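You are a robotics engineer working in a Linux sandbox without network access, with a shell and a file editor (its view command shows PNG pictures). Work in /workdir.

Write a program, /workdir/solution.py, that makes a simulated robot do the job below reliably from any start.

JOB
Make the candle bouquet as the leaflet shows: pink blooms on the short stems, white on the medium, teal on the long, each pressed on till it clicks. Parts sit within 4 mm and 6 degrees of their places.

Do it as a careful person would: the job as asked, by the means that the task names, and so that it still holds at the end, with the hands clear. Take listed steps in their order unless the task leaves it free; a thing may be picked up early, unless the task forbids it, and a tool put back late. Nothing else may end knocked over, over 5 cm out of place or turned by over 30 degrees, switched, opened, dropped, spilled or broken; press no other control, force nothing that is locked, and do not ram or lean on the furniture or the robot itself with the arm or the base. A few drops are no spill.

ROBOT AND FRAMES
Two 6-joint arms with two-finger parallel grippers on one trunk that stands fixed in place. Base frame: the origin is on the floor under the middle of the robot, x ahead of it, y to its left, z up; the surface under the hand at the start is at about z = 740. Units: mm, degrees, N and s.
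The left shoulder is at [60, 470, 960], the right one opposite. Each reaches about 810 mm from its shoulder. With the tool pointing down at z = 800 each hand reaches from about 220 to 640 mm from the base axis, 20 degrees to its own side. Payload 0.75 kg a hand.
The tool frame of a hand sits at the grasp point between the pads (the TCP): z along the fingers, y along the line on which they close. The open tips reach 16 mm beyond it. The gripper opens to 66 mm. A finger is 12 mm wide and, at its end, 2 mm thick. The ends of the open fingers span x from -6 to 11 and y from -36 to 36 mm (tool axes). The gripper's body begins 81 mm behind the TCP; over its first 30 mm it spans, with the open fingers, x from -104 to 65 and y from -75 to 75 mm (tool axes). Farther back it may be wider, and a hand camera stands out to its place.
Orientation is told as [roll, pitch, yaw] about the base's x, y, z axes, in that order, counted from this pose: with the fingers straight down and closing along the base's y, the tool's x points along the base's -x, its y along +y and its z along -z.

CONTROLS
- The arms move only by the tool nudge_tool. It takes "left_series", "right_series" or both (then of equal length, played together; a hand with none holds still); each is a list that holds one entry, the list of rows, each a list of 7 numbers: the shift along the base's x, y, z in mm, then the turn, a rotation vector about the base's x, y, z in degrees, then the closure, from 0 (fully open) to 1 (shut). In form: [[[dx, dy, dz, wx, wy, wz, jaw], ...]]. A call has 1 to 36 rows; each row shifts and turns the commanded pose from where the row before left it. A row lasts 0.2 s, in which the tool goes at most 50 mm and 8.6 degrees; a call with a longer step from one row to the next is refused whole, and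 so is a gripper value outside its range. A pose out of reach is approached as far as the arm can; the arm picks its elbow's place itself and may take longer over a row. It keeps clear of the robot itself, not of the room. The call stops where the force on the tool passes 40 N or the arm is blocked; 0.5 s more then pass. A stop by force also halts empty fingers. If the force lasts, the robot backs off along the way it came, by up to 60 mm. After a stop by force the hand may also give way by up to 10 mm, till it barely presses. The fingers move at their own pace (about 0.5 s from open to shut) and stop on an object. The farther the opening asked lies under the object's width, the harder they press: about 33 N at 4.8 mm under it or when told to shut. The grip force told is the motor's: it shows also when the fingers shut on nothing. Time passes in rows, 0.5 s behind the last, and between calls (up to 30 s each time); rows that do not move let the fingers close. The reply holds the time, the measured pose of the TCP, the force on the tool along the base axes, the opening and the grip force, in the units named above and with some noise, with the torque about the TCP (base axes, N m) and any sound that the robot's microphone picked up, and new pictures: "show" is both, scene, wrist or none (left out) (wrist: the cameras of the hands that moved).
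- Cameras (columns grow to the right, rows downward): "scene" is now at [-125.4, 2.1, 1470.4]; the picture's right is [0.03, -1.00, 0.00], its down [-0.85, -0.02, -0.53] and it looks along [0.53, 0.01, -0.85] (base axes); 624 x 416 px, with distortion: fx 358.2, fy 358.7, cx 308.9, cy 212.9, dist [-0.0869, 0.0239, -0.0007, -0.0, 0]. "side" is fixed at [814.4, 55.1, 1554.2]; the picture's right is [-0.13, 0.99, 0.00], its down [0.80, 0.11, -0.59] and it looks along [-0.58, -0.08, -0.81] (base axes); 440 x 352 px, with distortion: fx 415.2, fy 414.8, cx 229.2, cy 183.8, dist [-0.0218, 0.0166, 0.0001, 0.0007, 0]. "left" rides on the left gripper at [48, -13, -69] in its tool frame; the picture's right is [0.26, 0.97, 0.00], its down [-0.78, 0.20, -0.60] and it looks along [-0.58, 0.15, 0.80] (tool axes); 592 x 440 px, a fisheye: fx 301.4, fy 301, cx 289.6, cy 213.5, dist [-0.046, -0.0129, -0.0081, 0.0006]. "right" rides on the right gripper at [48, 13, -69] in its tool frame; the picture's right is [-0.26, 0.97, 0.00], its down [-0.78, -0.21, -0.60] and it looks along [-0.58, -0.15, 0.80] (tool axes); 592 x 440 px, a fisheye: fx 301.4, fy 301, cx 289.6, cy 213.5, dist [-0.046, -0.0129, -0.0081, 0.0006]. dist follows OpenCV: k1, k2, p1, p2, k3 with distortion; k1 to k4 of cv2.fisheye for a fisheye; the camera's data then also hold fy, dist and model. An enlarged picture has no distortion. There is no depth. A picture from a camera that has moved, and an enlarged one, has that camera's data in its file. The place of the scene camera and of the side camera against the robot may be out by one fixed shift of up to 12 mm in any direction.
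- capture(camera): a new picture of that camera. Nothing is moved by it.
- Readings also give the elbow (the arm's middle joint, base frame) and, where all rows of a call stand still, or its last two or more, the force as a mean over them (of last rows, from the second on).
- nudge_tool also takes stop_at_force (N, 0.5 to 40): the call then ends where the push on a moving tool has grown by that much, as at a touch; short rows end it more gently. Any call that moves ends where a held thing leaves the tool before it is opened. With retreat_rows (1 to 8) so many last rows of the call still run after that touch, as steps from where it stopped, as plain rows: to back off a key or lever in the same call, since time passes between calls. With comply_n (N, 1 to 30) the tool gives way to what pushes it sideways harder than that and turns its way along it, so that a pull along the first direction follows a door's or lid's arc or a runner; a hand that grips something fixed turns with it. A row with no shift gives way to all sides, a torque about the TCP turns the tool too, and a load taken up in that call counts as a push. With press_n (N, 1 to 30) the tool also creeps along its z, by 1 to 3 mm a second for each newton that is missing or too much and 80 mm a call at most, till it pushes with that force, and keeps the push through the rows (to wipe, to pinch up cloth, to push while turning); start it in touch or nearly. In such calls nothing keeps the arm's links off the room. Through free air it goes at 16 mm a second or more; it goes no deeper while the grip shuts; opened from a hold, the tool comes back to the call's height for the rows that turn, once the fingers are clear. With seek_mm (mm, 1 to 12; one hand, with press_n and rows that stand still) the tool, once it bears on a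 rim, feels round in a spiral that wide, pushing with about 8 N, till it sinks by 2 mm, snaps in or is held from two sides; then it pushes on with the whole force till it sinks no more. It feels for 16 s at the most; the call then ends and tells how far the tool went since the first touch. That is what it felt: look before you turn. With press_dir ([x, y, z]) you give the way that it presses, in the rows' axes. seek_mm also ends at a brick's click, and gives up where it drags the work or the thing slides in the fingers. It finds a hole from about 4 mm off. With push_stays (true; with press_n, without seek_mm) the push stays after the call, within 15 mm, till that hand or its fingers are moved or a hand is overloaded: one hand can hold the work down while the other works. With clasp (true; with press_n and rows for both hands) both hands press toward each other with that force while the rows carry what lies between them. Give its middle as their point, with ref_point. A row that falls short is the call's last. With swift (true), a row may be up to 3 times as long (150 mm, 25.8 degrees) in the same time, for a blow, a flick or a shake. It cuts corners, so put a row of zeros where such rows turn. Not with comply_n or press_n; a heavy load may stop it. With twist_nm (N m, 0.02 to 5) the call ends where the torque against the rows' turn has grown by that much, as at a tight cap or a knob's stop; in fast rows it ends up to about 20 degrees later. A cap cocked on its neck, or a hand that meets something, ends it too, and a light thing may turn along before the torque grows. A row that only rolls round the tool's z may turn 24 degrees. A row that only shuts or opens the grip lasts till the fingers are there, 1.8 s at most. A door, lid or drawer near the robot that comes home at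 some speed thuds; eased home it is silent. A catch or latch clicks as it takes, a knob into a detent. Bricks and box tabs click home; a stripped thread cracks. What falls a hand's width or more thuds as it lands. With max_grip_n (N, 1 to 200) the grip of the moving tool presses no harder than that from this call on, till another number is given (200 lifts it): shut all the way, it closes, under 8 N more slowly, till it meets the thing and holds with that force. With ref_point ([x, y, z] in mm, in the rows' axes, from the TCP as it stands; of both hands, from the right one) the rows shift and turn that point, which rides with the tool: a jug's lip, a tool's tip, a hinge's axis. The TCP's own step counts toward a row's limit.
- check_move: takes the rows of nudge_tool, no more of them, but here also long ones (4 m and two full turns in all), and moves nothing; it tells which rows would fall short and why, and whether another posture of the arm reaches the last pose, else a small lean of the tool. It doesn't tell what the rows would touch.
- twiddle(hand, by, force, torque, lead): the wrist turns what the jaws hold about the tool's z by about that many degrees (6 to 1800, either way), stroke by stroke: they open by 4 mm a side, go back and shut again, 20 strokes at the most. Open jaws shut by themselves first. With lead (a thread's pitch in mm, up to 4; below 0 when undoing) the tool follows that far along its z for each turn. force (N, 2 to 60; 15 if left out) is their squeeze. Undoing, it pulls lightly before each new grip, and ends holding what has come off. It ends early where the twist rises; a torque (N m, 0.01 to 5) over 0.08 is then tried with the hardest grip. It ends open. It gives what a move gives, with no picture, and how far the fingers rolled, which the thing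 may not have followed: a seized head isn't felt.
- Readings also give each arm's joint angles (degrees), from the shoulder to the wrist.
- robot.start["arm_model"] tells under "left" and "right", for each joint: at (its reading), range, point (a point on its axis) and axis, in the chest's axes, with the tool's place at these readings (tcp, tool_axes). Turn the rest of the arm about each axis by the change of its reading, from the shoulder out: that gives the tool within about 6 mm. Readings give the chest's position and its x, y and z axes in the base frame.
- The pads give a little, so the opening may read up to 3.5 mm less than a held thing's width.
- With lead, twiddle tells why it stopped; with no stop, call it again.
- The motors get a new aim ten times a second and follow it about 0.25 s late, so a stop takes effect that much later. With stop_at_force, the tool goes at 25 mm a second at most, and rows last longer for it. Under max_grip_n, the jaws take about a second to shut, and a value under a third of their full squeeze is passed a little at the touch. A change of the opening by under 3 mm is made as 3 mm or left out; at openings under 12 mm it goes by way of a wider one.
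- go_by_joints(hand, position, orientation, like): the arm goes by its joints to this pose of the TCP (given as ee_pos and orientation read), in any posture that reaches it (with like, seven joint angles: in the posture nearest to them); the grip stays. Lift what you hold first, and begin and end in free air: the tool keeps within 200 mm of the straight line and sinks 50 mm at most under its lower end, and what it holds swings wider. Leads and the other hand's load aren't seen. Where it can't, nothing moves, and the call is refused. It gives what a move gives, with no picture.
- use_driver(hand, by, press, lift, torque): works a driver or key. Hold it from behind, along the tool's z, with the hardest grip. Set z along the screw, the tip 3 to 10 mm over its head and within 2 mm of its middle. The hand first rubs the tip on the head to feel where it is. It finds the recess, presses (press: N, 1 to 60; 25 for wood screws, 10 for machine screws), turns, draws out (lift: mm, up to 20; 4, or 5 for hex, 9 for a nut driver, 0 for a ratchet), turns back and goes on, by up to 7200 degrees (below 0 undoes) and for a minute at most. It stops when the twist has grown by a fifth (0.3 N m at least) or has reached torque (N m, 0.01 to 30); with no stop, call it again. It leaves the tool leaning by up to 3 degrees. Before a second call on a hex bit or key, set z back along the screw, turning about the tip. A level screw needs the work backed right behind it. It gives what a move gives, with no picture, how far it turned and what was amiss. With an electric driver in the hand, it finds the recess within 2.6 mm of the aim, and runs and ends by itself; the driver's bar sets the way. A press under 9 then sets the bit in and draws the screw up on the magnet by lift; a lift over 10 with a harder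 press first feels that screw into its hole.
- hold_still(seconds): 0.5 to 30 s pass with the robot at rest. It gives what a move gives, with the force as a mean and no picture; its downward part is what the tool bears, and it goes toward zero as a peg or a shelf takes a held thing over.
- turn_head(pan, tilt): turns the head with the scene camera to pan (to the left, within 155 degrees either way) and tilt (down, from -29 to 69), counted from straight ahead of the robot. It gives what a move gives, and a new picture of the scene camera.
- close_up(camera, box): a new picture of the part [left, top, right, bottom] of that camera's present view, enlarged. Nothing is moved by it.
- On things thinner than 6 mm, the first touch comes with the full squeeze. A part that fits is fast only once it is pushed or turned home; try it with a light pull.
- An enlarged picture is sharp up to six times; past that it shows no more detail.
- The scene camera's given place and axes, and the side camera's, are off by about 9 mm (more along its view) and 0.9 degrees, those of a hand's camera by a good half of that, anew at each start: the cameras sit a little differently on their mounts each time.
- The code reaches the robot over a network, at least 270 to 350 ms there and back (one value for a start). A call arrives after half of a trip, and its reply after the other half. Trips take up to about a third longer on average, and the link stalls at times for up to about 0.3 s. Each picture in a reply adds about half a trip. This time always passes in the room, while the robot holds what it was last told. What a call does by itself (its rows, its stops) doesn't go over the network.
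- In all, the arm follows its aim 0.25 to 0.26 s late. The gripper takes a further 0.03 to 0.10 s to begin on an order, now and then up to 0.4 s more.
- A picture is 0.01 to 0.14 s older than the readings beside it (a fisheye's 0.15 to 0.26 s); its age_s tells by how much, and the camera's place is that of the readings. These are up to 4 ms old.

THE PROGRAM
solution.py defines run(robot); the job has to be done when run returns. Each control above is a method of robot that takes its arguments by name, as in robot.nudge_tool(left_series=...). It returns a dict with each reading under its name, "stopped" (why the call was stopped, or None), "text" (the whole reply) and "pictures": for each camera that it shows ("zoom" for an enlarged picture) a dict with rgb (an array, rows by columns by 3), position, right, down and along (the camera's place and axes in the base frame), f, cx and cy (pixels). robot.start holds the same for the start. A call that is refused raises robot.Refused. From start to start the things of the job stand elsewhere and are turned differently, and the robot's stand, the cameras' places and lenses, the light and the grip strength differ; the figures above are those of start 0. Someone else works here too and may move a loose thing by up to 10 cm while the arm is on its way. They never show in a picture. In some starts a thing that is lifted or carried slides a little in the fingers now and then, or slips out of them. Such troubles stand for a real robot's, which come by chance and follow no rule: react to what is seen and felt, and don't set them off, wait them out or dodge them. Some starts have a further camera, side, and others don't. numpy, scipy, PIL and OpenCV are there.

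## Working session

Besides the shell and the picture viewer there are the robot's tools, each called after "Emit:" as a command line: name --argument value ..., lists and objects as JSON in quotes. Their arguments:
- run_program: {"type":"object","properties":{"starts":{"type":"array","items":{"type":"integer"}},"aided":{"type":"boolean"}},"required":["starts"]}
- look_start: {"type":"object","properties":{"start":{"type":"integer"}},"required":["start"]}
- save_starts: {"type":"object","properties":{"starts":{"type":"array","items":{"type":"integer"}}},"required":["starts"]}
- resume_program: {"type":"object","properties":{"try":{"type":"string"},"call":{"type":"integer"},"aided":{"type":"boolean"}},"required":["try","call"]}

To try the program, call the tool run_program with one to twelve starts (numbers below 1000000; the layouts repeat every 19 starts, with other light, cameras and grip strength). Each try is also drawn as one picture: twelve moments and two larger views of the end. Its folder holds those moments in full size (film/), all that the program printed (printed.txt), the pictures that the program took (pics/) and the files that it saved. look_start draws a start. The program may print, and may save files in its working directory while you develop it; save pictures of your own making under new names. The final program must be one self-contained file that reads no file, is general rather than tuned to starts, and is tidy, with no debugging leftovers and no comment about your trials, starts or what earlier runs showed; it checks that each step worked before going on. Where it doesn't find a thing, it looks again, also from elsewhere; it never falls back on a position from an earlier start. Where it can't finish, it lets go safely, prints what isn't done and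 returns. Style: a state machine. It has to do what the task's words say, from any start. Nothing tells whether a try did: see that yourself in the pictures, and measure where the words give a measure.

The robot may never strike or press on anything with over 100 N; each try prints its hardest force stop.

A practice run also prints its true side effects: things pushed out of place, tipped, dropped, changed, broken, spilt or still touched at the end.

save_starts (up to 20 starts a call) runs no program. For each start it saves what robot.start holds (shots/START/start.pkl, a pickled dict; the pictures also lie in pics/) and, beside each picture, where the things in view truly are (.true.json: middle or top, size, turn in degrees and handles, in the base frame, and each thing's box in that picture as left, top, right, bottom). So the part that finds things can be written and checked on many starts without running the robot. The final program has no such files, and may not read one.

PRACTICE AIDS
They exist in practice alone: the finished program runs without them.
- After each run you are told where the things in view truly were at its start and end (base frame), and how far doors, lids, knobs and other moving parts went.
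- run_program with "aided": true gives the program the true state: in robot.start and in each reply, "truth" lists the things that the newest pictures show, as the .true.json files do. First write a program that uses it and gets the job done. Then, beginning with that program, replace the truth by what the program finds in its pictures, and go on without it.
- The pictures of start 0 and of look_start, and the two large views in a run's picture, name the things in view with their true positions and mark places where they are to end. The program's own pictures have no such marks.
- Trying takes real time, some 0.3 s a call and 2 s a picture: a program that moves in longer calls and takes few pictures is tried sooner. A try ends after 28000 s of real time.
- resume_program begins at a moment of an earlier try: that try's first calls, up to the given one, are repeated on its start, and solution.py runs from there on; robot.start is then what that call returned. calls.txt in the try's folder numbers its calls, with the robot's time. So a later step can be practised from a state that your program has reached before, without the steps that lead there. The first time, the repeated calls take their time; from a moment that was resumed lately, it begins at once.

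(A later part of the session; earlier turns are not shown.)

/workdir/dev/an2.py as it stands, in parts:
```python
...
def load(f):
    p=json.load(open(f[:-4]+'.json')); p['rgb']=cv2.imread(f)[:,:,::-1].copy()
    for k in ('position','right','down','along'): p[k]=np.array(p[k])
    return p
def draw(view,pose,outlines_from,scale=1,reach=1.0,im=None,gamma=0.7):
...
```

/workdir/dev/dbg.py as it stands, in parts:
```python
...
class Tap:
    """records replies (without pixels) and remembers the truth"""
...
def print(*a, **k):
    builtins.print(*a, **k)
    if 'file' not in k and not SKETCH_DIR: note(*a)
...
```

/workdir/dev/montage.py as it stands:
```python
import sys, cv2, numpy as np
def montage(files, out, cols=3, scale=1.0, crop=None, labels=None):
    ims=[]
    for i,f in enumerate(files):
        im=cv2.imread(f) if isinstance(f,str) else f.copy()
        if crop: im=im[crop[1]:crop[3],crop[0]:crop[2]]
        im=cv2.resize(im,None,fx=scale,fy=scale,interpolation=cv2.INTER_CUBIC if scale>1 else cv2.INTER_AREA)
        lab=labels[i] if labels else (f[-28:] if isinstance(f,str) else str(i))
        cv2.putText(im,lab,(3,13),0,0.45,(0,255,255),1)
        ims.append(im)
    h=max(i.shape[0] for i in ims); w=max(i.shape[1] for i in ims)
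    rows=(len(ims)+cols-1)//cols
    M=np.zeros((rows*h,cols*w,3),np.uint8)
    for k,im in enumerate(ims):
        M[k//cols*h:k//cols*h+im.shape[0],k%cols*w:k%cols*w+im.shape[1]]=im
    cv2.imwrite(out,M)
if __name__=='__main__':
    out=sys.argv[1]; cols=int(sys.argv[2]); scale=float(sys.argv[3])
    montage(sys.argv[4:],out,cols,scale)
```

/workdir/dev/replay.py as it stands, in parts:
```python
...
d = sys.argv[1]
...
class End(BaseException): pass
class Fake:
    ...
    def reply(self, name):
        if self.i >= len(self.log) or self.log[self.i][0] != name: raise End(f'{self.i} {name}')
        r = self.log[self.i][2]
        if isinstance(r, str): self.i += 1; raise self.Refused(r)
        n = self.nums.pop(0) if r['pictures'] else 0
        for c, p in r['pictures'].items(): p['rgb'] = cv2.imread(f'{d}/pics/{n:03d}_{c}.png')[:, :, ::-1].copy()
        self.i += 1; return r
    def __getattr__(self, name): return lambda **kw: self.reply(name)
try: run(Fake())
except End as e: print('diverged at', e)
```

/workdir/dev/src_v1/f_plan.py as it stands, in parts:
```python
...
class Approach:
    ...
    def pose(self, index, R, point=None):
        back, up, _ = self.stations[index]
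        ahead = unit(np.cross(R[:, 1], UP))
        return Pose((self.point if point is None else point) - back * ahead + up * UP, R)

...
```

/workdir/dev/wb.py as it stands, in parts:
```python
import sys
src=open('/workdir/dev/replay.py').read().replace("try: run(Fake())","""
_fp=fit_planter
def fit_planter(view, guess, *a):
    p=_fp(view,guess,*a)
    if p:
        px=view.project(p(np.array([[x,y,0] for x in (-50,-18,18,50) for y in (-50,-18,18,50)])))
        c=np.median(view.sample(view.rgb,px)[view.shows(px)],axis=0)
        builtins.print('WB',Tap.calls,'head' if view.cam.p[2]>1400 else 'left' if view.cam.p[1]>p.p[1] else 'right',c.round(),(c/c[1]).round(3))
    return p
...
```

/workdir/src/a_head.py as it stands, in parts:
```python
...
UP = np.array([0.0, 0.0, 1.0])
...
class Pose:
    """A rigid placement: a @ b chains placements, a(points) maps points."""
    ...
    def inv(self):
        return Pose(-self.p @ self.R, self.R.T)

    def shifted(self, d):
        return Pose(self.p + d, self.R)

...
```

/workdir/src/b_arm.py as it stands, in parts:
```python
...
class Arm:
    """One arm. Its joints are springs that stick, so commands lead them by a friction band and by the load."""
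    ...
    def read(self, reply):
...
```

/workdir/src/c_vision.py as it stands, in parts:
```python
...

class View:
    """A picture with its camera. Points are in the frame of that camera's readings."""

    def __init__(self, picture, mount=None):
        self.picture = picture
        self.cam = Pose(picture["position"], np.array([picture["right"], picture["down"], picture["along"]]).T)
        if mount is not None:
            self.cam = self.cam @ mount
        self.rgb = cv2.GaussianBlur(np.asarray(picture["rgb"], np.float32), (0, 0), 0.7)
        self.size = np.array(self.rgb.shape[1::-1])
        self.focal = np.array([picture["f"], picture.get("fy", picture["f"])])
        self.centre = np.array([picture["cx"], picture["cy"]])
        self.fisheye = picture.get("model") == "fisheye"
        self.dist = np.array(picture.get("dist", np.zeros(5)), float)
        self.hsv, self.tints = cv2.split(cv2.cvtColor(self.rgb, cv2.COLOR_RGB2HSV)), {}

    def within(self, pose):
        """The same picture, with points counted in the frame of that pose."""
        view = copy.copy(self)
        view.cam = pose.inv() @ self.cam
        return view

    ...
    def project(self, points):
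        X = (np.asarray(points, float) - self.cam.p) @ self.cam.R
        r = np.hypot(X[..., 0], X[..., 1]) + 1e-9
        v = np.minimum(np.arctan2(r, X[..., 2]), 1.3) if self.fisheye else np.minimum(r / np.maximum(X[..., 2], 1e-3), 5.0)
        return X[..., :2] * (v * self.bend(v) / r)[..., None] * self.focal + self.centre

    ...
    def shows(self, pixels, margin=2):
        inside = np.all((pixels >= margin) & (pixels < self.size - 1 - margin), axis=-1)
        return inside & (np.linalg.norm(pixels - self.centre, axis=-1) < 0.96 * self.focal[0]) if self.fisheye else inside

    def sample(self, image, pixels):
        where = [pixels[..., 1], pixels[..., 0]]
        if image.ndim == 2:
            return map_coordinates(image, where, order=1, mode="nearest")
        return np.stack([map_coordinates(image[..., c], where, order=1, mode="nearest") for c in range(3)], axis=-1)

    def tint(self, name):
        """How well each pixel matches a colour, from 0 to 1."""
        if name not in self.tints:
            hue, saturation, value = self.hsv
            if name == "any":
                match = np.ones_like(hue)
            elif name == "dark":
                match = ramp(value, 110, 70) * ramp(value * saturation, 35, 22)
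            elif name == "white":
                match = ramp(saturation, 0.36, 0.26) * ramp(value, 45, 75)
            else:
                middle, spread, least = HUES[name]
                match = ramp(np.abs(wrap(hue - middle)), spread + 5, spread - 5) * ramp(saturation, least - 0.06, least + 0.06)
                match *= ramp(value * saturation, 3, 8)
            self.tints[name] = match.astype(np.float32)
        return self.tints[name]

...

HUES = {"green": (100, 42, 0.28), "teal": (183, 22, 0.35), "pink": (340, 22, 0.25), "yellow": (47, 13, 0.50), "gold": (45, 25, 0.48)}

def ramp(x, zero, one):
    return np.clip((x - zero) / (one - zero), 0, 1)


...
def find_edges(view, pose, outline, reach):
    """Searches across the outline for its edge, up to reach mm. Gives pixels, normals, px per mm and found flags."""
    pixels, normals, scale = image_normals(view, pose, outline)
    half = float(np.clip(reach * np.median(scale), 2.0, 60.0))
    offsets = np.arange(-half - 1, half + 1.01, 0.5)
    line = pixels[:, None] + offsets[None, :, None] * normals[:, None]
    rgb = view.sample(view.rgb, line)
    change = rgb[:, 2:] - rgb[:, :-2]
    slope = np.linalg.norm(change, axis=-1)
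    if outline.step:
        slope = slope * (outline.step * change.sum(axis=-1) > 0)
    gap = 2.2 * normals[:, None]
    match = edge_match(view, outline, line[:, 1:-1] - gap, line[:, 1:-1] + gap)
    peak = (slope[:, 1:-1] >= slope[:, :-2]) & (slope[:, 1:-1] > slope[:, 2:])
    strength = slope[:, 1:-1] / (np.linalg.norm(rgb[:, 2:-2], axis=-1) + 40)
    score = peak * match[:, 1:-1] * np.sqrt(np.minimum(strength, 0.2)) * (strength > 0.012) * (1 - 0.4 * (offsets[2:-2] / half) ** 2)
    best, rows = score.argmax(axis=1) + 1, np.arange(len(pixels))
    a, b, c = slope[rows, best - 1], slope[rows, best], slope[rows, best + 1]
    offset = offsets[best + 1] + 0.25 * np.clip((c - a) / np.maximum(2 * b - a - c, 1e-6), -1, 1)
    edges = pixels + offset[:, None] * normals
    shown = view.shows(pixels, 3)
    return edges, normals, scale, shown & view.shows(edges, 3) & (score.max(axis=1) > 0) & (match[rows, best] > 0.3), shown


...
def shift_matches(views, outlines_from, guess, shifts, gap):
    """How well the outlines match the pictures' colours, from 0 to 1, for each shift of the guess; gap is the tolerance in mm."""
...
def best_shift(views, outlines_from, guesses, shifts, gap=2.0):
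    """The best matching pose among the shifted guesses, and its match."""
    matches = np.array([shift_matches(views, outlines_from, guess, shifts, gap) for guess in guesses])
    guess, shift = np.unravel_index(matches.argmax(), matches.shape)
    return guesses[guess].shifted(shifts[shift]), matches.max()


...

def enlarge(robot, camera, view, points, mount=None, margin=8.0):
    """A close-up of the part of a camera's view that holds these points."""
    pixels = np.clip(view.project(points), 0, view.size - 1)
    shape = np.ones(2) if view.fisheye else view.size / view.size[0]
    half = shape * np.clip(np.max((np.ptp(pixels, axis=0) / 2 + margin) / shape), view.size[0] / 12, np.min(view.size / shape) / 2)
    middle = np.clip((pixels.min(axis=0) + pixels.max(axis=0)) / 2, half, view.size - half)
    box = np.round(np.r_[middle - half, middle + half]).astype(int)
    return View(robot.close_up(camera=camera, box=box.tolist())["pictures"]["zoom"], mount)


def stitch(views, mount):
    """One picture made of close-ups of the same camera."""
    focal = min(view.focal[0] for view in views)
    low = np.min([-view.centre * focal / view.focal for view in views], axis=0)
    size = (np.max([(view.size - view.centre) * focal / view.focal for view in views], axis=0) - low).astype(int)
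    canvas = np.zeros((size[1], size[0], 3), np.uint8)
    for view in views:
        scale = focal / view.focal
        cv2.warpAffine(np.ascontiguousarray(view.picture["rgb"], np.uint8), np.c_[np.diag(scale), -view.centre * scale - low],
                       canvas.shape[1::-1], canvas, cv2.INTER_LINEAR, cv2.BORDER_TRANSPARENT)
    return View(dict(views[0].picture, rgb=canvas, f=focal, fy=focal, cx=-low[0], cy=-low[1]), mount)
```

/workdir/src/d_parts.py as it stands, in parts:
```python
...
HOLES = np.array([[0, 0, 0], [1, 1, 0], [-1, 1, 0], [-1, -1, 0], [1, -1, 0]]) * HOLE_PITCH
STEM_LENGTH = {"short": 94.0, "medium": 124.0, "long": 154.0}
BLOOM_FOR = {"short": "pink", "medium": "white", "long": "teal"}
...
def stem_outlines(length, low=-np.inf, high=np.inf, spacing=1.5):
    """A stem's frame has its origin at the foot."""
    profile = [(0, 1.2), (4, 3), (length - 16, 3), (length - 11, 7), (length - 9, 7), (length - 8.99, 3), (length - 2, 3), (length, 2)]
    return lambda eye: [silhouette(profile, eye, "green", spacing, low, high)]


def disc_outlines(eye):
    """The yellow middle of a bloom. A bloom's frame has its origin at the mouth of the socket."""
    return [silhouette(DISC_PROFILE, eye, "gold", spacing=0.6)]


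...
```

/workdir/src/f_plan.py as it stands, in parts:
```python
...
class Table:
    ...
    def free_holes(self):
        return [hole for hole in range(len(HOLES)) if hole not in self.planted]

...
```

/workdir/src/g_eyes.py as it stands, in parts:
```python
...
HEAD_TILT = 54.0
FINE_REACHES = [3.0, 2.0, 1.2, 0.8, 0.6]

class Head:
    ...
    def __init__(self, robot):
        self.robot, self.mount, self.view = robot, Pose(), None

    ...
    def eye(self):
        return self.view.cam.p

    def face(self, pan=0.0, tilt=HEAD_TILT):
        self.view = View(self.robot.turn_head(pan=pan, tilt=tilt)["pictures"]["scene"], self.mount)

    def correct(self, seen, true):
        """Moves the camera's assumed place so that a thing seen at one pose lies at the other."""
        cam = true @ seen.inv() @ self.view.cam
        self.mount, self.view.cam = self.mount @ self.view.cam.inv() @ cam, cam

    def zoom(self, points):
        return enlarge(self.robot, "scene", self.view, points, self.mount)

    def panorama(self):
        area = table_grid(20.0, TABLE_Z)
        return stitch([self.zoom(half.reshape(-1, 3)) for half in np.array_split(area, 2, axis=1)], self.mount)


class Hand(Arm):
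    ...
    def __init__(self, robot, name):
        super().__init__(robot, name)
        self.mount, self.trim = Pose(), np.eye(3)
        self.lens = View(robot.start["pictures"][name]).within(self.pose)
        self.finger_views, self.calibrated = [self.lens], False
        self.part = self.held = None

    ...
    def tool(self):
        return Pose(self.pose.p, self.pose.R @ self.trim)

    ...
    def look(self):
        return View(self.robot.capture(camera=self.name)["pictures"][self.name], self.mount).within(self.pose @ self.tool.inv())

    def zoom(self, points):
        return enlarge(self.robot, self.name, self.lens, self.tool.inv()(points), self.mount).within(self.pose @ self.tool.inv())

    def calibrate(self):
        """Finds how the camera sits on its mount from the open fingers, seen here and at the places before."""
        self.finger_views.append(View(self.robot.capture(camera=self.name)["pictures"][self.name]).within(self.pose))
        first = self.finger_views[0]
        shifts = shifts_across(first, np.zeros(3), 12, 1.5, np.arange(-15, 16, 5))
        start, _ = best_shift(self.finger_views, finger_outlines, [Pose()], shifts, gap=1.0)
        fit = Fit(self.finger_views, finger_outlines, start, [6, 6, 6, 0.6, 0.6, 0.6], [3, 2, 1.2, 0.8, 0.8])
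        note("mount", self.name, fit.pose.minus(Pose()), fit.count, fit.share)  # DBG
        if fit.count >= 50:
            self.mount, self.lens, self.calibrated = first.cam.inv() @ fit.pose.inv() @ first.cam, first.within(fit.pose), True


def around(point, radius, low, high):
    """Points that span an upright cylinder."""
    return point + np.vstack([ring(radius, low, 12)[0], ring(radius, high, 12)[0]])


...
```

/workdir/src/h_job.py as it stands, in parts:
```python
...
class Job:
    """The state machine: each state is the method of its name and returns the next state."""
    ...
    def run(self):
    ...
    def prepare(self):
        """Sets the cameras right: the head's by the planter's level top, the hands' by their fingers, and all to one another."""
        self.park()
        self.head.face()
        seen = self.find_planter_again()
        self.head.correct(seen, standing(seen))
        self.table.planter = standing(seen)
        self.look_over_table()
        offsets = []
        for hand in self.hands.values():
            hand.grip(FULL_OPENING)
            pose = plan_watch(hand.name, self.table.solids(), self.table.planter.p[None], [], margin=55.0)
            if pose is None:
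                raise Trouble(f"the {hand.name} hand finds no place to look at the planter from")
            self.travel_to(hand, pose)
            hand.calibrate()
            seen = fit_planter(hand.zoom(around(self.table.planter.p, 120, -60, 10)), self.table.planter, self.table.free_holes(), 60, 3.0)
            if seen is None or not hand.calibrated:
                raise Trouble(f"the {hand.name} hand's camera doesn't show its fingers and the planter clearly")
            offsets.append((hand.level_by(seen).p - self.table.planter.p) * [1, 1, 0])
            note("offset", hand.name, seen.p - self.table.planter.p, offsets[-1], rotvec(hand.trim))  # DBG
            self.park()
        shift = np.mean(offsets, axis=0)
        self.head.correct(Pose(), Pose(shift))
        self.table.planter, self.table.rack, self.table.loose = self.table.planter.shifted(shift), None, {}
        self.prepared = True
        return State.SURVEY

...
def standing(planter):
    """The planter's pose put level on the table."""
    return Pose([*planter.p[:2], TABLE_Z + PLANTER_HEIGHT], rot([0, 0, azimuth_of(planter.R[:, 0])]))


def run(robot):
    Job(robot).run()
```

```bash
cd /workdir && cp -r src dev/src_v2 && python3 - <<'EOF'
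import re
def sub(f, a, b, n=1):
    s=open(f).read(); assert s.count(a)>=1, (f,a); open(f,'w').write(s.replace(a,b) if n==0 else s.replace(a,b,n))
V='src/c_vision.py'
sub(V,'''class View:
    """A picture with its camera. Points are in the frame of that camera's readings."""

    def __init__(self, picture, mount=None):
        self.picture = picture
        self.cam = Pose(picture["position"], np.array([picture["right"], picture["down"], picture["along"]]).T)
        if mount is not None:
            self.cam = self.cam @ mount
        self.rgb = cv2.GaussianBlur(np.asarray(picture["rgb"], np.float32), (0, 0), 0.7)
''','''class Optics:
    """What is learnt of a camera: how it sits on its mount, and the gains that take away its colour cast."""

    def __init__(self):
        self.mount, self.gains = Pose(), np.ones(3, np.float32)

    def balance(self, view, white_points):
        pixels = view.project(white_points)
        colours = view.sample(view.rgb, pixels)[view.shows(pixels)]
        colours = colours[(colours / self.gains).max(axis=1) < 250]
        if len(colours) >= 4:
            self.gains = np.clip(self.gains * np.median(colours[:, 1:2] / np.maximum(colours, 1), axis=0), 0.85, 1.15).astype(np.float32)


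class View:
    """A picture with its camera. Points are in the frame of that camera's readings."""

    def __init__(self, picture, optics):
        self.picture = picture
        self.cam = Pose(picture["position"], np.array([picture["right"], picture["down"], picture["along"]]).T) @ optics.mount
        self.rgb = cv2.GaussianBlur(np.asarray(picture["rgb"], np.float32) * optics.gains, (0, 0), 0.7)
''')
sub(V,'def enlarge(robot, camera, view, points, mount=None, margin=8.0):','def enlarge(robot, camera, view, points, optics, margin=8.0):')
sub(V,'["pictures"]["zoom"], mount)','["pictures"]["zoom"], optics)')
sub(V,'def stitch(views, mount):','def stitch(views, optics):')
sub(V,'cy=-low[1]), mount)','cy=-low[1]), optics)')
sub(V,'ramp(saturation, least - 0.06, least + 0.06)','ramp(saturation, 0.75 * least, 1.25 * least)')
sub(V,'"green": (100, 42, 0.28)','"green": (112, 38, 0.12)')
sub(V,'''    """The best matching pose among the shifted guesses, and its match."""
    matches = np.array([shift_matches(views, outlines_from, guess, shifts, gap) for guess in guesses])
    guess, shift = np.unravel_index(matches.argmax(), matches.shape)
    return guesses[guess].shifted(shifts[shift]), matches.max()''','''    """The best matching pose among the shifted guesses, and its match. Of two nearly as good, the smaller shift wins."""
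    matches = np.array([shift_matches(views, outlines_from, guess, shifts, gap) for guess in guesses])
    sizes = np.sum(shifts**2, axis=1)
    guess, shift = np.unravel_index(np.argmax(matches - 0.06 * sizes / sizes.max()), matches.shape)
    return guesses[guess].shifted(shifts[shift]), matches[guess, shift]''')
G='src/g_eyes.py'
sub(G,'self.robot, self.mount, self.view = robot, Pose(), None','self.robot, self.optics, self.view = robot, Optics(), None')
sub(G,'["pictures"]["scene"], self.mount)','["pictures"]["scene"], self.optics)')
sub(G,'self.mount, self.view.cam = self.mount @ self.view.cam.inv() @ cam, cam','self.optics.mount, self.view.cam = self.optics.mount @ self.view.cam.inv() @ cam, cam')
sub(G,'self.view, points, self.mount)','self.view, points, self.optics)')
sub(G,'axis=1)], self.mount)','axis=1)], self.optics)')
sub(G,'self.mount, self.trim = Pose(), np.eye(3)','self.optics, self.trim = Optics(), np.eye(3)')
sub(G,'View(robot.start["pictures"][name])','View(robot.start["pictures"][name], Optics())')
sub(G,'["pictures"][self.name], self.mount)','["pictures"][self.name], self.optics)')
sub(G,'self.tool.inv()(points), self.mount)','self.tool.inv()(points), self.optics)')
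sub(G,'["pictures"][self.name]).within(self.pose))','["pictures"][self.name], Optics()).within(self.pose))')
sub(G,'self.mount, self.lens, self.calibrated =','self.optics.mount, self.lens, self.calibrated =')
sub(G,'FINE_REACHES = [3.0, 2.0, 1.2, 0.8, 0.6]','FINE_REACHES = [3.0, 2.5, 2.0, 1.2, 0.8, 0.6]')
J='src/h_job.py'
sub(J,'''        self.table.planter = standing(seen)
''','''        self.table.planter = standing(seen)
        self.head.optics.balance(self.head.view, self.table.planter(PLAIN_TOP))
''')
sub(J,'''            seen = fit_planter(hand.zoom(around(self.table.planter.p, 120, -60, 10)), self.table.planter, self.table.free_holes(), 60, 3.0)
''','''            view = hand.zoom(around(self.table.planter.p, 120, -60, 10))
            seen = fit_planter(view, self.table.planter, self.table.free_holes(), 60, 3.0)
''')
sub(J,'''            offsets.append((hand.level_by''','''            hand.optics.balance(view, seen(PLAIN_TOP))
            offsets.append((hand.level_by''')
P='src/d_parts.py'
sub(P,'STEM_LENGTH = {','PLAIN_TOP = np.array([(x, y, 0) for x in (-50, -18, 18, 50) for y in (-50, -18, 18, 50)])\nSTEM_LENGTH = {')
sub(P,'(length - 11, 7), (length - 9, 7)','(length - 11, 6.92), (length - 9, 6.92)')
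EOF
for r in 013_start2 013_start18; do echo $r; python3 dev/replay.py runs/$r 2>&1 | grep -E '\] (stem|bloom|Trouble|top match|rack shift)|diverged|Error' | awk '{print}' | cut -c1-120 > /tmp/$r.new; grep -E '\] (stem|bloom|Trouble|top match|rack shift)' runs/$r/notes.txt | cut -c1-120 > /tmp/$r.old; paste <(grep -oE '^\[[0-9]+ |\] [a-z]+ \[|\] [0-9]+ [0-9.]+ ' /tmp/$r.old | tr -d '\n' | sed 's/\[\([0-9]\)/\n\1/g') <(grep -oE '^\[[0-9]+ |\] [a-z]+ \[|\] [0-9]+ [0-9.]+ ' /tmp/$r.new | tr -d '\n' | sed 's/\[\([0-9]\)/\n\1/g') | tr -d '[]' | column -t | head -70 ; tail -2 /tmp/$r.new; done
```

```text
013_start2
[68 140s] stem [ 5.72 -7.65 -2.5  -0.81 -2.27  0.01] 103 0.99 [1.04 2.49 0.57 1.58 0.66 1.  ]
diverged at 71 nudge_tool
013_start18
[24 69s] stem [ 0.82  0.76 -0.22  1.37 -1.76 -0.  ] 90 0.87 [1.83 2.23 0.61 1.4  1.19 1.  ]
diverged at 26 nudge_toolbash: column: command not found
bash: column: command not found
```

```bash
cd /workdir && python3 - <<'EOF'
s=open('dev/replay.py').read()
s=s.replace("""        if self.i >= len(self.log) or self.log[self.i][0] != name: raise End(f'{self.i} {name}')
""","""        if name != 'nudge_tool':
            while self.i < len(self.log) and (self.log[self.i][0] == 'nudge_tool' or (self.log[self.i][0] != name and self.log[self.i][1] == dict(camera='scene'))): self.reply(self.log[self.i][0])
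        elif self.i < len(self.log) and self.log[self.i][0] != name:
            self.extra += 1
            if self.extra > 40: raise End(f'{self.i} {name}')
            return dict(self.last, heard='')
        if self.i >= len(self.log) or self.log[self.i][0] != name: raise End(f'{self.i} {name}')
        self.extra = 0; Tap.calls = self.i
        if name == 'nudge_tool' and isinstance(self.log[self.i][2], dict): self.last = self.log[self.i][2]
""")
s=s.replace("    def __getattr__(self, name): return lambda **kw: self.reply(name)","""    def __getattr__(self, name):
        def call(**kw):
            if name == 'nudge_tool':
                r = self.reply(name)
                j = self.i
                while j < len(self.log) and self.log[j][0] == 'nudge_tool': j += 1
                return r
            r = self.reply(name)
            for h in JOB[0].hands.values(): Arm.read(h, dict(self.last, heard=''))
            return r
        return call
JOB = []
_init = Job.__init__
def _job_init(self, robot): JOB.append(self); _init(self, robot)
Job.__init__ = _job_init""")
open('dev/replay.py','w').write(s)
EOF
cat > dev/cmp.py <<'EOF'
import sys,re,subprocess
r=sys.argv[1]
new=subprocess.run(['python3','dev/replay.py',r],capture_output=True,text=True); new=new.stdout+new.stderr
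open('/tmp/replay.txt','w').write(new)
def parse(t): 
    o={}
    for m in re.finditer(r'^\[(\d+) \d+s\] (stem|bloom) \[[^\]]*\] (\d+) ([\d.]+)',t,re.M): o.setdefault((int(m[1]),m[2]),[]).append(m[4])
    return o
a,b=parse(open(r+'/notes.txt').read()),parse(new)
print(' | '.join(f"{k[0]}{k[1][0]} {','.join(a.get(k,'-'))}>{','.join(b.get(k,'-'))}" for k in sorted(set(a)|set(b))))
print('\n'.join(l[:200] for l in new.splitlines() if re.search('Trouble|diverged|Error',l)))
EOF
(python3 dev/cmp.py runs/013_start2; python3 dev/cmp.py runs/013_start18)
```

```text
24s 0.93>0.92 | 26s 0.98>0.91 | 28s 0.79>0.73 | 32s 0.79>0.69 | 37s 0.62>0.68 | 40s 0.91>0.91 | 45s 0.94>0.94 | 50s 0.93>0.95 | 53s 0.86>0.88 | 59s 0.98>0.99 | 68s 1.0>0.99 | 71s 0.97>0.78 | 75s 0.8>0.65 | 79s 0.8>0.69 | 84s 0.61>0.67 | 87s 0.8>0.8 | 90s 0.88>0.88 | 95s 0.87>0.9 | 100s 0.9>0.9 | 105s 0.91>0.92 | 110s 0.92>0.94 | 113s 0.89>0.93 | 119s 0.88>0.91 | 128b 0.96>0.96 | 130b 0.94>0.94 | 133b 0.95>0.93 | 138s 0.63>0.98 | 139b 0.88>0.91 | 142s 0.64>0.94 | 145s 0.71>0.92 | 149s 0.72>0.9 | 161s ->0.0 | 169b 0.97>- | 172b 0.97>- | 176b 0.96>- | 182s 0.57>- | 183b 0.88>- | 187s 0.22>-
Trouble: the stem's top isn't seen
24s 0.87>0.87 | 26s 0.91>0.83 | 29s 0.87>0.73 | 34s 0.8>0.8 | 37s 0.89>0.88 | 42s 0.79>0.84 | 45s 0.87>0.89 | 48s 0.82>0.74 | 54s 0.89>0.41 | 63s 0.62>- | 65s 0.63>- | 67s 0.67>- | 69s 0.5>- | 74s 0.67>- | 78s 0.71>- | 81s 0.93>- | 86s 1.0>- | 89s 0.98>- | 95s 0.57>- | 104b 0.97>- | 106b 0.96>- | 108b 0.78>- | 113s 0.58>- | 114b 0.86>- | 117s 0.69>- | 120s 0.58>- | 138b 0.97>- | 140b 0.97>- | 143b 0.9>- | 148s 0.62>- | 149b 0.64>- | 152s 0.6>- | 155s 0.57>- | 158s 0.56>- | 177s 0.55>- | 179s 0.65>- | 183s 0.76>- | 189s 0.67>- | 193s 0.99>- | 196s 0.98>- | 199s 0.98>- | 202s 0.98>- | 205s 0.96>- |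 211s 0.96>- | 220s 0.93>- | 222s 0.94>- | 225s 0.89>- | 231s 0.67>- | 234s 0.96>- | 237s 0.79>- | 240s 0.88>- | 244s 0.77>- | 247s 0.71>- | 253s 0.81>- | 262b 0.97>- | 264b 0.96>- | 266b 0.93>- | 271s 0.86>- | 272b 0.69>- | 275s 0.7>- | 277s 0.72>- | 279s 0.69>- | 298b 0.96>- | 300b 0.96>- | 302b 0.67>- | 304b 0.64>- | 309s 0.84>- | 310b 0.64>- | 313s 0.72>- | 315s 0.77>- | 333s 0.99>- | 336s 0.91>- | 338s 0.8>- | 344s 0.73>- | 348s 1.0>- | 351s 0.99>- | 354s 0.8>- | 358s 0.76>- | 361s 0.67>- | 367s 0.83>- | 378b 0.9>- | 381b 0.96>- | 383b 0.68>- | 388s 0.75>- | 389b 0.83>- | 393s 0.69>- | 395s 0.72>-
Trouble: the stem doesn't come to rest over its hole
```

```bash
cd /workdir && python3 dev/replay.py runs/013_start2 > /dev/null 2>&1; ls /tmp/sk | tr '\n' ' '; python3 dev/montage.py /tmp/m.png 3 0.85 /tmp/sk/071_stem0.png /tmp/sk/075_stem0.png /tmp/sk/079_stem0.png /tmp/sk/084_stem0.png /tmp/sk/138_stem0.png /tmp/sk/149_stem0.png
```

```text
006_planter0.png 012_planter0.png 016_planter0.png 018_planter0.png 024_stem0.png 026_stem0.png 028_stem0.png 032_stem0.png 037_stem0.png 039_planter0.png 040_planter0.png 040_stem0.png 040_stem1.png 044_planter0.png 045_planter0.png 045_stem0.png 045_stem1.png 049_planter0.png 050_planter0.png 050_stem0.png 050_stem1.png 052_planter0.png 053_planter0.png 053_stem0.png 053_stem1.png 058_planter0.png 059_planter0.png 059_stem0.png 059_stem1.png 062_planter0.png 068_stem0.png 071_stem0.png 075_stem0.png 079_stem0.png 084_stem0.png 086_planter0.png 087_planter0.png 087_stem0.png 087_stem1.png 089_planter0.png 090_planter0.png 090_stem0.png 090_stem1.png 094_planter0.png 095_planter0.png 095_stem0.png 095_stem1.png 099_planter0.png 100_planter0.png 100_stem0.png 100_stem1.png 104_planter0.png 105_planter0.png 105_stem0.png 105_stem1.png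 109_planter0.png 110_planter0.png 110_stem0.png 110_stem1.png 112_planter0.png 113_planter0.png 113_stem0.png 113_stem1.png 118_planter0.png 119_planter0.png 119_stem0.png 119_stem1.png 122_planter0.png 128_bloom0.png 130_bloom0.png 133_bloom0.png 138_stem0.png 139_bloom0.png 142_stem0.png 145_stem0.png 149_stem0.png 161_stem0.png 
```

View /tmp/m.png

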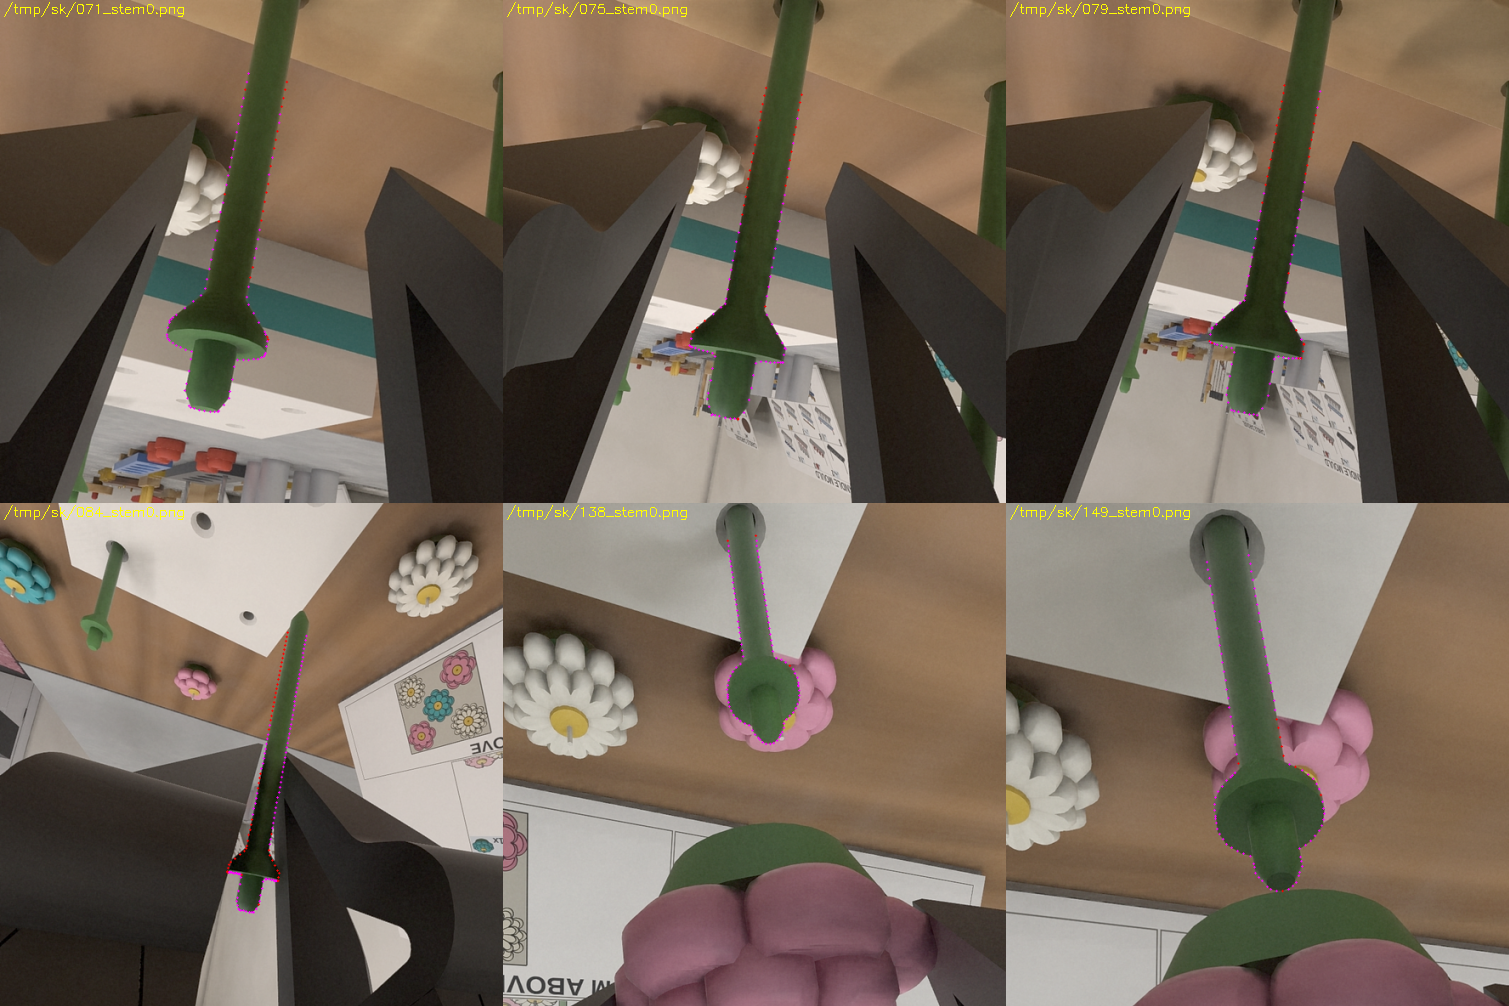

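```bash
cd /workdir && cat > dev/rec.py <<'EOF'
"""rec.py RUNDIR: replays with the run's own code and stores the inputs of every stem and bloom fit"""
import sys
sys.argv.append('own')
src=open('/workdir/dev/replay.py').read().replace("try: run(Fake())","""
REC=[]
def pack(views): return [(v.picture,v.cam.p,v.cam.R,getattr(v,'gains',None)) for v in views]
WHITE={}
_fp,_fs,_fb=fit_planter,fit_stem,fit_bloom
def cam_name(v):
    if v.picture['position'][2]>1400: return 'head'
    return min(JOB[0].hands.values(),key=lambda h:np.linalg.norm(h.pose([48,0,-69])-v.picture['position'])).name
def fit_planter(view, guess, *a):
    p=_fp(view,guess,*a)
    if p and cam_name(view) not in WHITE:
        px=view.project(p(np.array([[x,y,0] for x in (-50,-18,18,50) for y in (-50,-18,18,50)])))
        c=np.median(view.sample(np.float32(view.picture['rgb']),px)[view.shows(px)],axis=0); WHITE[cam_name(view)]=c[1]/c
    return p
def pack(views): return [(v.picture,v.cam.p,v.cam.R,WHITE[cam_name(v)]) for v in views]
def fit_stem(views,kind,guess,*a,**k):
    f=_fs(views,kind,guess,*a,**k); REC.append(('stem',Tap.calls,pack(views),kind,(guess.p,guess.R),a,k,(f.pose.p,f.pose.R),f.share)); return f
def fit_bloom(view,o,guess,*a):
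    f=_fb(view,o,guess,*a); REC.append(('bloom',Tap.calls,pack([view]),o.__name__,(guess.p,guess.R),a,{},(f.pose.p,f.pose.R),f.share)); return f
def sketch(*a): pass
try: run(Fake())""")
exec(src)
pickle.dump(REC,open('/tmp/rec_'+os.path.basename(d)+'.pkl','wb'))
EOF
cat > dev/refit.py <<'EOF'
exec(open('/workdir/dev/an2.py').read())
def note(*a): pass
def sketch(*a): pass
def views_of(pk):
    out=[]
    for pic,p,R,g in pk:
        o=Optics(); o.gains=np.float32(g); v=View(pic,o); v.cam=Pose(p,R); out.append(v)
    return out
def records(kind=None,pat='*'):
    for f in sorted(glob.glob(f'/tmp/rec_{pat}.pkl')):
        for r in pickle.load(open(f,'rb')):
            if kind in (None,r[0]): yield (f[9:-4],)+r
def refit(r):
    run,what,call,pk,kind,g,a,k,res,share=r; vs=views_of(pk)
    return vs,(fit_stem(vs,kind,Pose(*g),*a,**k) if what=='stem' else fit_bloom(vs[0],globals()[kind],Pose(*g),*a))
if __name__=='__main__':
    last=None; S=[]
    for r in records(*sys.argv[1:]):
        vs,f=refit(r)
        if r[0]!=last: print('\n'+r[0]); last=r[0]
        S.append((r[-1],f.share))
        print(f'{r[2]}{r[1][0]} {r[-1]*100:.0f}>{f.share*100:.0f}',end=' | ')
    print(np.mean(S,axis=0))
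EOF
python3 - <<'EOF'
def sub(f, a, b):
    s=open(f).read(); assert s.count(a)>=1, (f,a); open(f,'w').write(s.replace(a,b,1))
V='/workdir/src/c_vision.py'
sub(V,'"green": (112, 38, 0.12)','"green": (104, 46, 0.12)')
sub(V,'gap = 2.2 * normals[:, None]','gap = (np.maximum(2.2, 0.45 * scale)[:, None] * normals)[:, None]')
sub(V,'np.sqrt(np.minimum(strength, 0.2))','np.minimum(strength, 0.2) ** 0.7')
EOF
for r in 013_start2 013_start18 013_start5; do python3 dev/rec.py runs/$r 2>&1 | tail -2 | cut -c1-200; done; python3 dev/refit.py
```

```text
Not done.
cpu 45 calls 187 time 326.6
Not done.
cpu 63 calls 303 time 548.2
Not done.
cpu 26 calls 43 time 105.7

013_start18
24s 87>87 | 26s 91>99 | 29s 87>98 | 34s 80>82 | 37s 89>89 | 42s 79>84 | 45s 87>93 | 48s 82>90 | 54s 89>94 | 63s 62>57 | 65s 63>93 | 67s 67>74 | 69s 50>81 | 74s 67>70 | 78s 71>78 | 81s 93>93 | 86s 100>100 | 89s 98>98 | 95s 57>62 | 104b 97>96 | 106b 96>96 | 108b 78>89 | 113s 58>92 | 114b 86>92 | 117s 69>89 | 120s 58>87 | 138b 97>96 | 140b 97>97 | 143b 90>93 | 148s 62>96 | 149b 64>79 | 152s 60>97 | 155s 56>97 | 158s 59>96 | 177s 55>52 | 179s 65>89 | 183s 76>81 | 189s 67>62 | 193s 99>99 | 196s 98>99 | 199s 98>99 | 202s 98>98 | 205s 96>96 | 211s 96>99 | 220s 92>92 | 222s 94>96 | 225s 89>94 | 231s 66>71 | 234s 96>98 | 237s 79>78 | 240s 88>88 | 244s 77>77 | 247s 71>73 | 253s 81>80 | 262b 97>96 | 264b 96>96 | 266b 93>93 | 271s 78>99 | 272b 73>78 | 275s 72>99 | 277s 73>100 | 279s 70>100 | 298b 96>96 | 300b 96>96 | 302b 96>92 | 
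013_start2
24s 93>90 | 26s 98>97 | 28s 79>94 | 32s 79>95 | 37s 62>57 | 40s 91>91 | 45s 94>94 | 50s 93>95 | 53s 86>89 | 59s 98>99 | 68s 100>96 | 71s 97>97 | 75s 80>96 | 79s 80>92 | 84s 61>69 | 87s 80>82 | 90s 88>87 | 95s 88>90 | 100s 90>90 | 105s 91>92 | 110s 92>92 | 113s 89>92 | 119s 88>92 | 128b 96>96 | 130b 94>94 | 133b 95>95 | 138s 63>99 | 139b 88>89 | 142s 64>98 | 145s 71>97 | 149s 72>95 | 169b 97>97 | 172b 97>97 | 176b 96>95 | 182s 57>96 | 183b 88>90 | 187s 21>26 | 
013_start5
24s 100>100 | 26s 97>100 | 29s 76>97 | 34s 76>81 | 37s 86>88 | 42s 89>89 | [0.82 0.89]
```

```bash
cd /workdir && cat > dev/cal1.py <<'EOF'
exec(open('/workdir/dev/refit.py').read().split("if __name__")[0])
R=[r for r in records('bloom') if r[4]=='disc_outlines']
groups=[]
for r in R:
    if groups and groups[-1][-1][0]==r[0] and r[2]-groups[-1][-1][2]<8: groups[-1].append(r)
    else: groups.append([r])
for prof in ([(24.0, 6.15), (25.3, 6.0), (26.0, 0.8)],[(24.0, 6.5), (25.3, 6.3), (26.0, 0.8)],[(24.0, 6.5), (25.5, 6.0), (26.0, 0.8)],[(24.0, 6.5), (26, 6.0)],[(24.0, 6.5), (25.5, 6.5)]):
    DISC_PROFILE=prof; print(prof)
    for g in groups:
        out=[]
        for r in g:
            vs=views_of(r[3]); f=fit_bloom(vs[0],disc_outlines,Pose(r[7][0]),[20,20,20,.3,.3,1]); out.append((f.pose([0,0,25]),vs[0].cam.p,f.share))
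        p=np.array([o[0] for o in out]); c=np.array([o[1] for o in out])
        # scale that makes first and last agree
        a=(p[0]-c[0])-(p[-1]-c[-1]); b=c[-1]-c[0]; s=a@b/(a@a)
        print('  ',r[0],r[2],'dist',np.linalg.norm(p-c,axis=1).round(),'d',(p[:-1]-p[-1]).round(1).tolist(),'scale',round(s,3),[round(o[2],2) for o in out])
EOF
python3 dev/cal1.py; cat > dev/cal2.py <<'EOF'
exec(open('/workdir/dev/refit.py').read().split("if __name__")[0])
R=[r for r in records('stem') if len(r[3])==1]
groups=[]
for r in R:
    if groups and groups[-1][-1][0]==r[0] and r[2]-groups[-1][-1][2]<5: groups[-1].append(r)
    else: groups.append([r])
for g in groups:
    if len(g)<3: continue
    out=[]
    for r in g:
        vs,f=refit(r); out.append((f.pose([0,0,STEM_LENGTH[r[4]]-9]),vs[0].cam.p,f.share))
    p=np.array([o[0] for o in out]); c=np.array([o[1] for o in out])
    a=(p[0]-c[0])-(p[-1]-c[-1]); b=c[-1]-c[0]; s=a@b/(a@a)
    print('  ',r[0],r[2],'dist',np.linalg.norm(p-c,axis=1).round(),'d',(p[:-1]-p[-1]).round(1).tolist(),'scale',round(s,3),[round(o[2],2) for o in out])
EOF
python3 dev/cal2.py
```

```text
[(24.0, 6.15), (25.3, 6.0), (26.0, 0.8)]
   013_start18 29 dist [169. 110.  92.] d [[3.8, 8.0, -0.5], [-1.0, 0.6, 0.2]] scale 0.918 [np.float64(0.87), np.float64(0.99), np.float64(0.98)]
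   013_start18 69 dist [167. 103.  87.  86.] d [[9.7, -2.7, -6.4], [-0.9, -0.2, 0.2], [-0.3, 0.4, 0.1]] scale 0.87 [np.float64(0.57), np.float64(0.93), np.float64(0.74), np.float64(0.81)]
   013_start18 120 dist [155. 126. 118.] d [[0.4, 2.5, 0.5], [0.7, 0.5, -0.0]] scale 0.962 [np.float64(0.92), np.float64(0.89), np.float64(0.87)]
   013_start18 158 dist [153. 127. 120. 120.] d [[-1.0, -1.0, -0.7], [0.3, -0.2, 0.1], [0.1, -0.7, 0.1]] scale 0.999 [np.float64(0.96), np.float64(0.97), np.float64(0.97), np.float64(0.96)]
   013_start18 183 dist [174.  96.  83.] d [[18.9, -4.8, -7.7], [0.5, -0.3, 0.1]] scale 0.799 [np.float64(0.52), np.float64(0.89), np.float64(0.81)]
   013_start18 225 dist [161. 113.  87.] d [[-1.0, -1.8, -6.3], [-0.8, -0.1, -1.2]] scale 0.935 [np.float64(0.92), np.float64(0.96), np.float64(0.94)]
   013_start18 279 dist [149. 128. 120. 121.] d [[-0.9, -0.0, -1.3], [-0.2, -0.3, -0.0], [0.1, -0.0, -0.1]] scale 0.975 [np.float64(0.99), np.float64(0.99), np.float64(1.0), np.float64(1.0)]
   013_start2 32 dist [154. 105.  78.  79.] d [[5.3, 1.4, 2.3], [2.7, 1.2, 0.3], [0.0, -0.1, 0.3]] scale 1.01 [np.float64(0.9), np.float64(0.97), np.float64(0.94), np.float64(0.95)]
   013_start2 79 dist [158. 101.  76.  79.] d [[8.6, -3.5, 5.3], [1.8, -0.2, 0.7], [-0.1, -0.3, 0.0]] scale 0.972 [np.float64(0.96), np.float64(0.97), np.float64(0.96), np.float64(0.92)]
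   013_start2 149 dist [130. 111. 103. 103.] d [[0.2, 3.6, -0.0], [-0.8, 3.0, -0.5], [-0.6, 1.7, -0.2]] scale 0.954 [np.float64(0.99), np.float64(0.98), np.float64(0.97), np.float64(0.95)]
   013_start5 29 dist [148.  98.  72.] d [[0.1, 2.0, -1.7], [-0.6, 0.5, -0.5]] scale 0.969 [np.float64(1.0), np.float64(1.0), np.float64(0.97)]Traceback (most recent call last):
  File "/workdir/dev/cal1.py", line 12, in <module>
    vs=views_of(r[3]); f=fit_bloom(vs[0],disc_outlines,Pose(r[7][0]),[20,20,20,.3,.3,1]); out.append((f.pose([0,0,25]),vs[0].cam.p,f.share))
                                                            ~~~~^^^
KeyError: 0
```

```bash
cd /workdir && sed -i 's/Pose(r\[7\]\[0\])/Pose(r[8][0])/; s/\[round(o\[2\],2) for o in out\]/np.round([o[2] for o in out],2)/' dev/cal1.py && python3 dev/cal1.py
```

```text
[(24.0, 6.15), (25.3, 6.0), (26.0, 0.8)]
   013_start18 108 dist [133. 102.  95.] d [[-3.9, -0.1, 2.3], [-0.6, 0.3, 0.5]] scale 1.034 [0.96 0.84 0.67]
   013_start18 143 dist [143. 105.  97.] d [[-1.7, -2.5, -1.3], [-0.2, 0.2, -0.2]] scale 0.993 [0.95 0.87 0.85]
   013_start18 266 dist [135. 103.  97.] d [[-0.1, 2.0, 0.0], [0.0, 0.8, 0.2]] scale 1.014 [0.96 0.94 0.93]
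   013_start18 302 dist [142. 107.  95.] d [[-5.7, -4.1, 1.0], [-1.6, -0.4, 0.5]] scale 1.022 [0.96 0.82 0.62]
   013_start2 133 dist [114.  88.  81.] d [[-1.5, 4.1, 1.8], [-0.5, 1.2, 0.3]] scale 1.034 [0.96 0.83 0.84]
   013_start2 176 dist [130.  92.  82.] d [[4.5, 1.2, 4.2], [1.0, -0.6, 1.2]] scale 1.063 [0.97 0.96 0.89]
[(24.0, 6.5), (25.3, 6.3), (26.0, 0.8)]
   013_start18 108 dist [140. 108. 100.] d [[-4.1, 1.3, -0.2], [-0.4, 0.5, -0.3]] scale 0.985 [0.96 0.87 0.66]
   013_start18 143 dist [150. 109. 102.] d [[-2.3, -1.4, -3.8], [-0.2, -0.2, -0.7]] scale 0.948 [0.96 0.91 0.88]
   013_start18 266 dist [142. 108. 101.] d [[-0.5, 0.8, -2.5], [0.1, 0.8, -0.5]] scale 0.962 [0.96 0.95 0.96]
   013_start18 302 dist [149. 113. 100.] d [[-6.5, -2.8, -1.9], [-1.4, 0.0, -0.4]] scale 0.973 [0.96 0.91 0.64]
   013_start2 133 dist [119.  92.  83.] d [[0.2, 3.9, -1.0], [0.1, 0.9, -0.5]] scale 0.979 [0.96 0.86 0.88]
   013_start2 176 dist [137.  97.  86.] d [[4.7, 0.1, 1.7], [0.7, -0.5, 0.2]] scale 1.014 [0.96 0.9  0.81]
[(24.0, 6.5), (25.5, 6.0), (26.0, 0.8)]
   013_start18 108 dist [138. 107.  99.] d [[-4.7, 0.3, 0.4], [-0.5, 0.2, -0.5]] scale 1.002 [0.96 0.8  0.62]
   013_start18 143 dist [147. 107. 101.] d [[-2.1, -3.2, -2.3], [-0.2, -1.4, 0.0]] scale 0.98 [0.95 0.75 0.79]
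   013_start18 266 dist [140. 106. 100.] d [[-0.4, 1.7, -1.5], [0.0, 1.1, -0.1]] scale 0.984 [0.96 0.81 0.89]
   013_start18 302 dist [147. 112.  99.] d [[-6.2, -3.0, -1.3], [-1.4, 0.0, -0.2]] scale 0.983 [0.96 0.87 0.71]
   013_start2 133 dist [118.  91.  83.] d [[-0.5, 4.0, 0.0], [-0.1, 1.1, -0.2]] scale 0.999 [0.96 0.75 0.81]
   013_start2 176 dist [135.  96.  85.] d [[5.0, -0.4, 1.9], [1.0, -0.9, 0.4]] scale 1.01 [0.95 0.96 0.89]
[(24.0, 6.5), (26, 6.0)]
   013_start18 108 dist [142. 108. 100.] d [[-2.7, 3.1, -1.6], [-0.2, 0.6, -0.4]] scale 0.953 [0.95 0.73 0.65]
   013_start18 143 dist [147. 107. 112.] d [[-2.4, -13.6, 1.0], [-0.5, -12.0, 3.5]] scale 1.07 [0.7  0.58 0.62]
   013_start18 266 dist [140. 106. 112.] d [[-0.8, 12.0, 2.2], [-0.4, 11.8, 3.8]] scale 1.091 [0.7  0.61 0.74]
   013_start18 302 dist [151. 116. 103.] d [[-7.6, -4.1, -1.8], [-1.3, 0.0, -0.8]] scale 0.975 [0.85 0.65 0.66]
   013_start2 133 dist [118.  91.  92.] d [[-8.4, 6.4, 2.5], [-8.5, 3.6, 2.8]] scale 1.044 [0.75 0.6  0.68]
   013_start2 176 dist [138.  98.  87.] d [[5.1, -0.6, 1.2], [0.9, -0.8, 0.1]] scale 0.998 [0.96 0.96 0.93]
[(24.0, 6.5), (25.5, 6.5)]
   013_start18 108 dist [142. 109. 101.] d [[-3.8, 2.2, -1.4], [-0.2, 0.7, -0.9]] scale 0.961 [0.96 0.81 0.73]
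   013_start18 143 dist [155. 113. 107.] d [[-2.6, -2.7, -5.0], [-0.1, -1.6, -0.9]] scale 0.938 [0.91 0.77 0.78]
   013_start18 266 dist [146. 111. 107.] d [[-1.0, 2.8, -3.2], [-0.1, 3.4, -0.2]] scale 0.96 [0.96 0.81 0.85]
   013_start18 302 dist [154. 114. 102.] d [[-6.5, -0.5, -4.3], [-1.4, -0.0, -0.6]] scale 0.933 [0.94 0.69 0.64]
   013_start2 133 dist [123.  96.  88.] d [[-1.6, 4.5, -2.1], [-0.8, 1.0, -1.0]] scale 0.964 [0.91 0.77 0.86]
   013_start2 176 dist [139.  98.  87.] d [[5.4, -1.1, 0.5], [1.0, -1.0, -0.2]] scale 0.982 [0.96 0.92 0.91]
```

```bash
cd /workdir && cat > dev/cal3.py <<'EOF'
exec(open('/workdir/dev/refit.py').read().split("if __name__")[0])
R=[(r,views_of(r[3])[0]) for r in records('bloom')]
R=[(r,v) for r,v in R if np.linalg.norm(v.cam.p-r[8][0]-25*UP)<112]
def score(prof):
    global DISC_PROFILE
    DISC_PROFILE=prof; S=[]
    for r,v in R:
        f=fit_bloom(v,disc_outlines,Pose(*r[8]),[20,20,20,1.5,1.5,1])
        o=disc_outlines(f.pose.inv()(v.cam.p))[0]; e,n,s,ok,sh=find_edges(v,f.pose,o,0.5)
        res=np.sum((v.project(f.pose(o.points))-e)*n,1)/s
        S.append((f.share,np.mean(np.where(ok,np.minimum(abs(res),.3),.3))))
    return np.mean(S,axis=0)
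print(len(R))
for h in (0.6,1.0,1.4,1.8):
    print(h,[(rt,score([(24,6.5),(24+h,rt),(24+h+.3,.8)]).round(3).tolist()) for rt in (6.5,6.3,6.1,5.8)])
DISC_PROFILE=[(24.0, 6.5), (25.3, 6.3), (26.0, 0.8)]
ims=[]
for r,v in [x for x in R if x[0][2] in (108,302,133,176,149,183)]:
    f=fit_bloom(v,disc_outlines,Pose(*r[8]),[20,20,20,1.5,1.5,1]); c=v.project(f.pose([0,0,25])); 
    im=draw(v,f.pose,disc_outlines,scale=3,reach=.5); c=(c*3).astype(int); ims.append(cv2.copyMakeBorder(im,250,250,250,250,0)[c[1]+50:c[1]+450,c[0]:c[0]+500])
cv2.imwrite('/tmp/m.png',np.vstack([np.hstack(ims[:3]),np.hstack(ims[3:6])]))
EOF
python3 dev/cal3.py
```

```text
17
0.6 [(6.5, [0.909, 0.09]), (6.3, [0.94, 0.08]), (6.1, [0.823, 0.099]), (5.8, [0.712, 0.123])]
1.0 [(6.5, [0.937, 0.076]), (6.3, [0.948, 0.059]), (6.1, [0.945, 0.068]), (5.8, [0.815, 0.103])]
1.4 [(6.5, [0.932, 0.08]), (6.3, [0.943, 0.058]), (6.1, [0.946, 0.056]), (5.8, [0.93, 0.079])]
1.8 [(6.5, [0.86, 0.096]), (6.3, [0.928, 0.076]), (6.1, [0.937, 0.07]), (5.8, [0.915, 0.084])]
```

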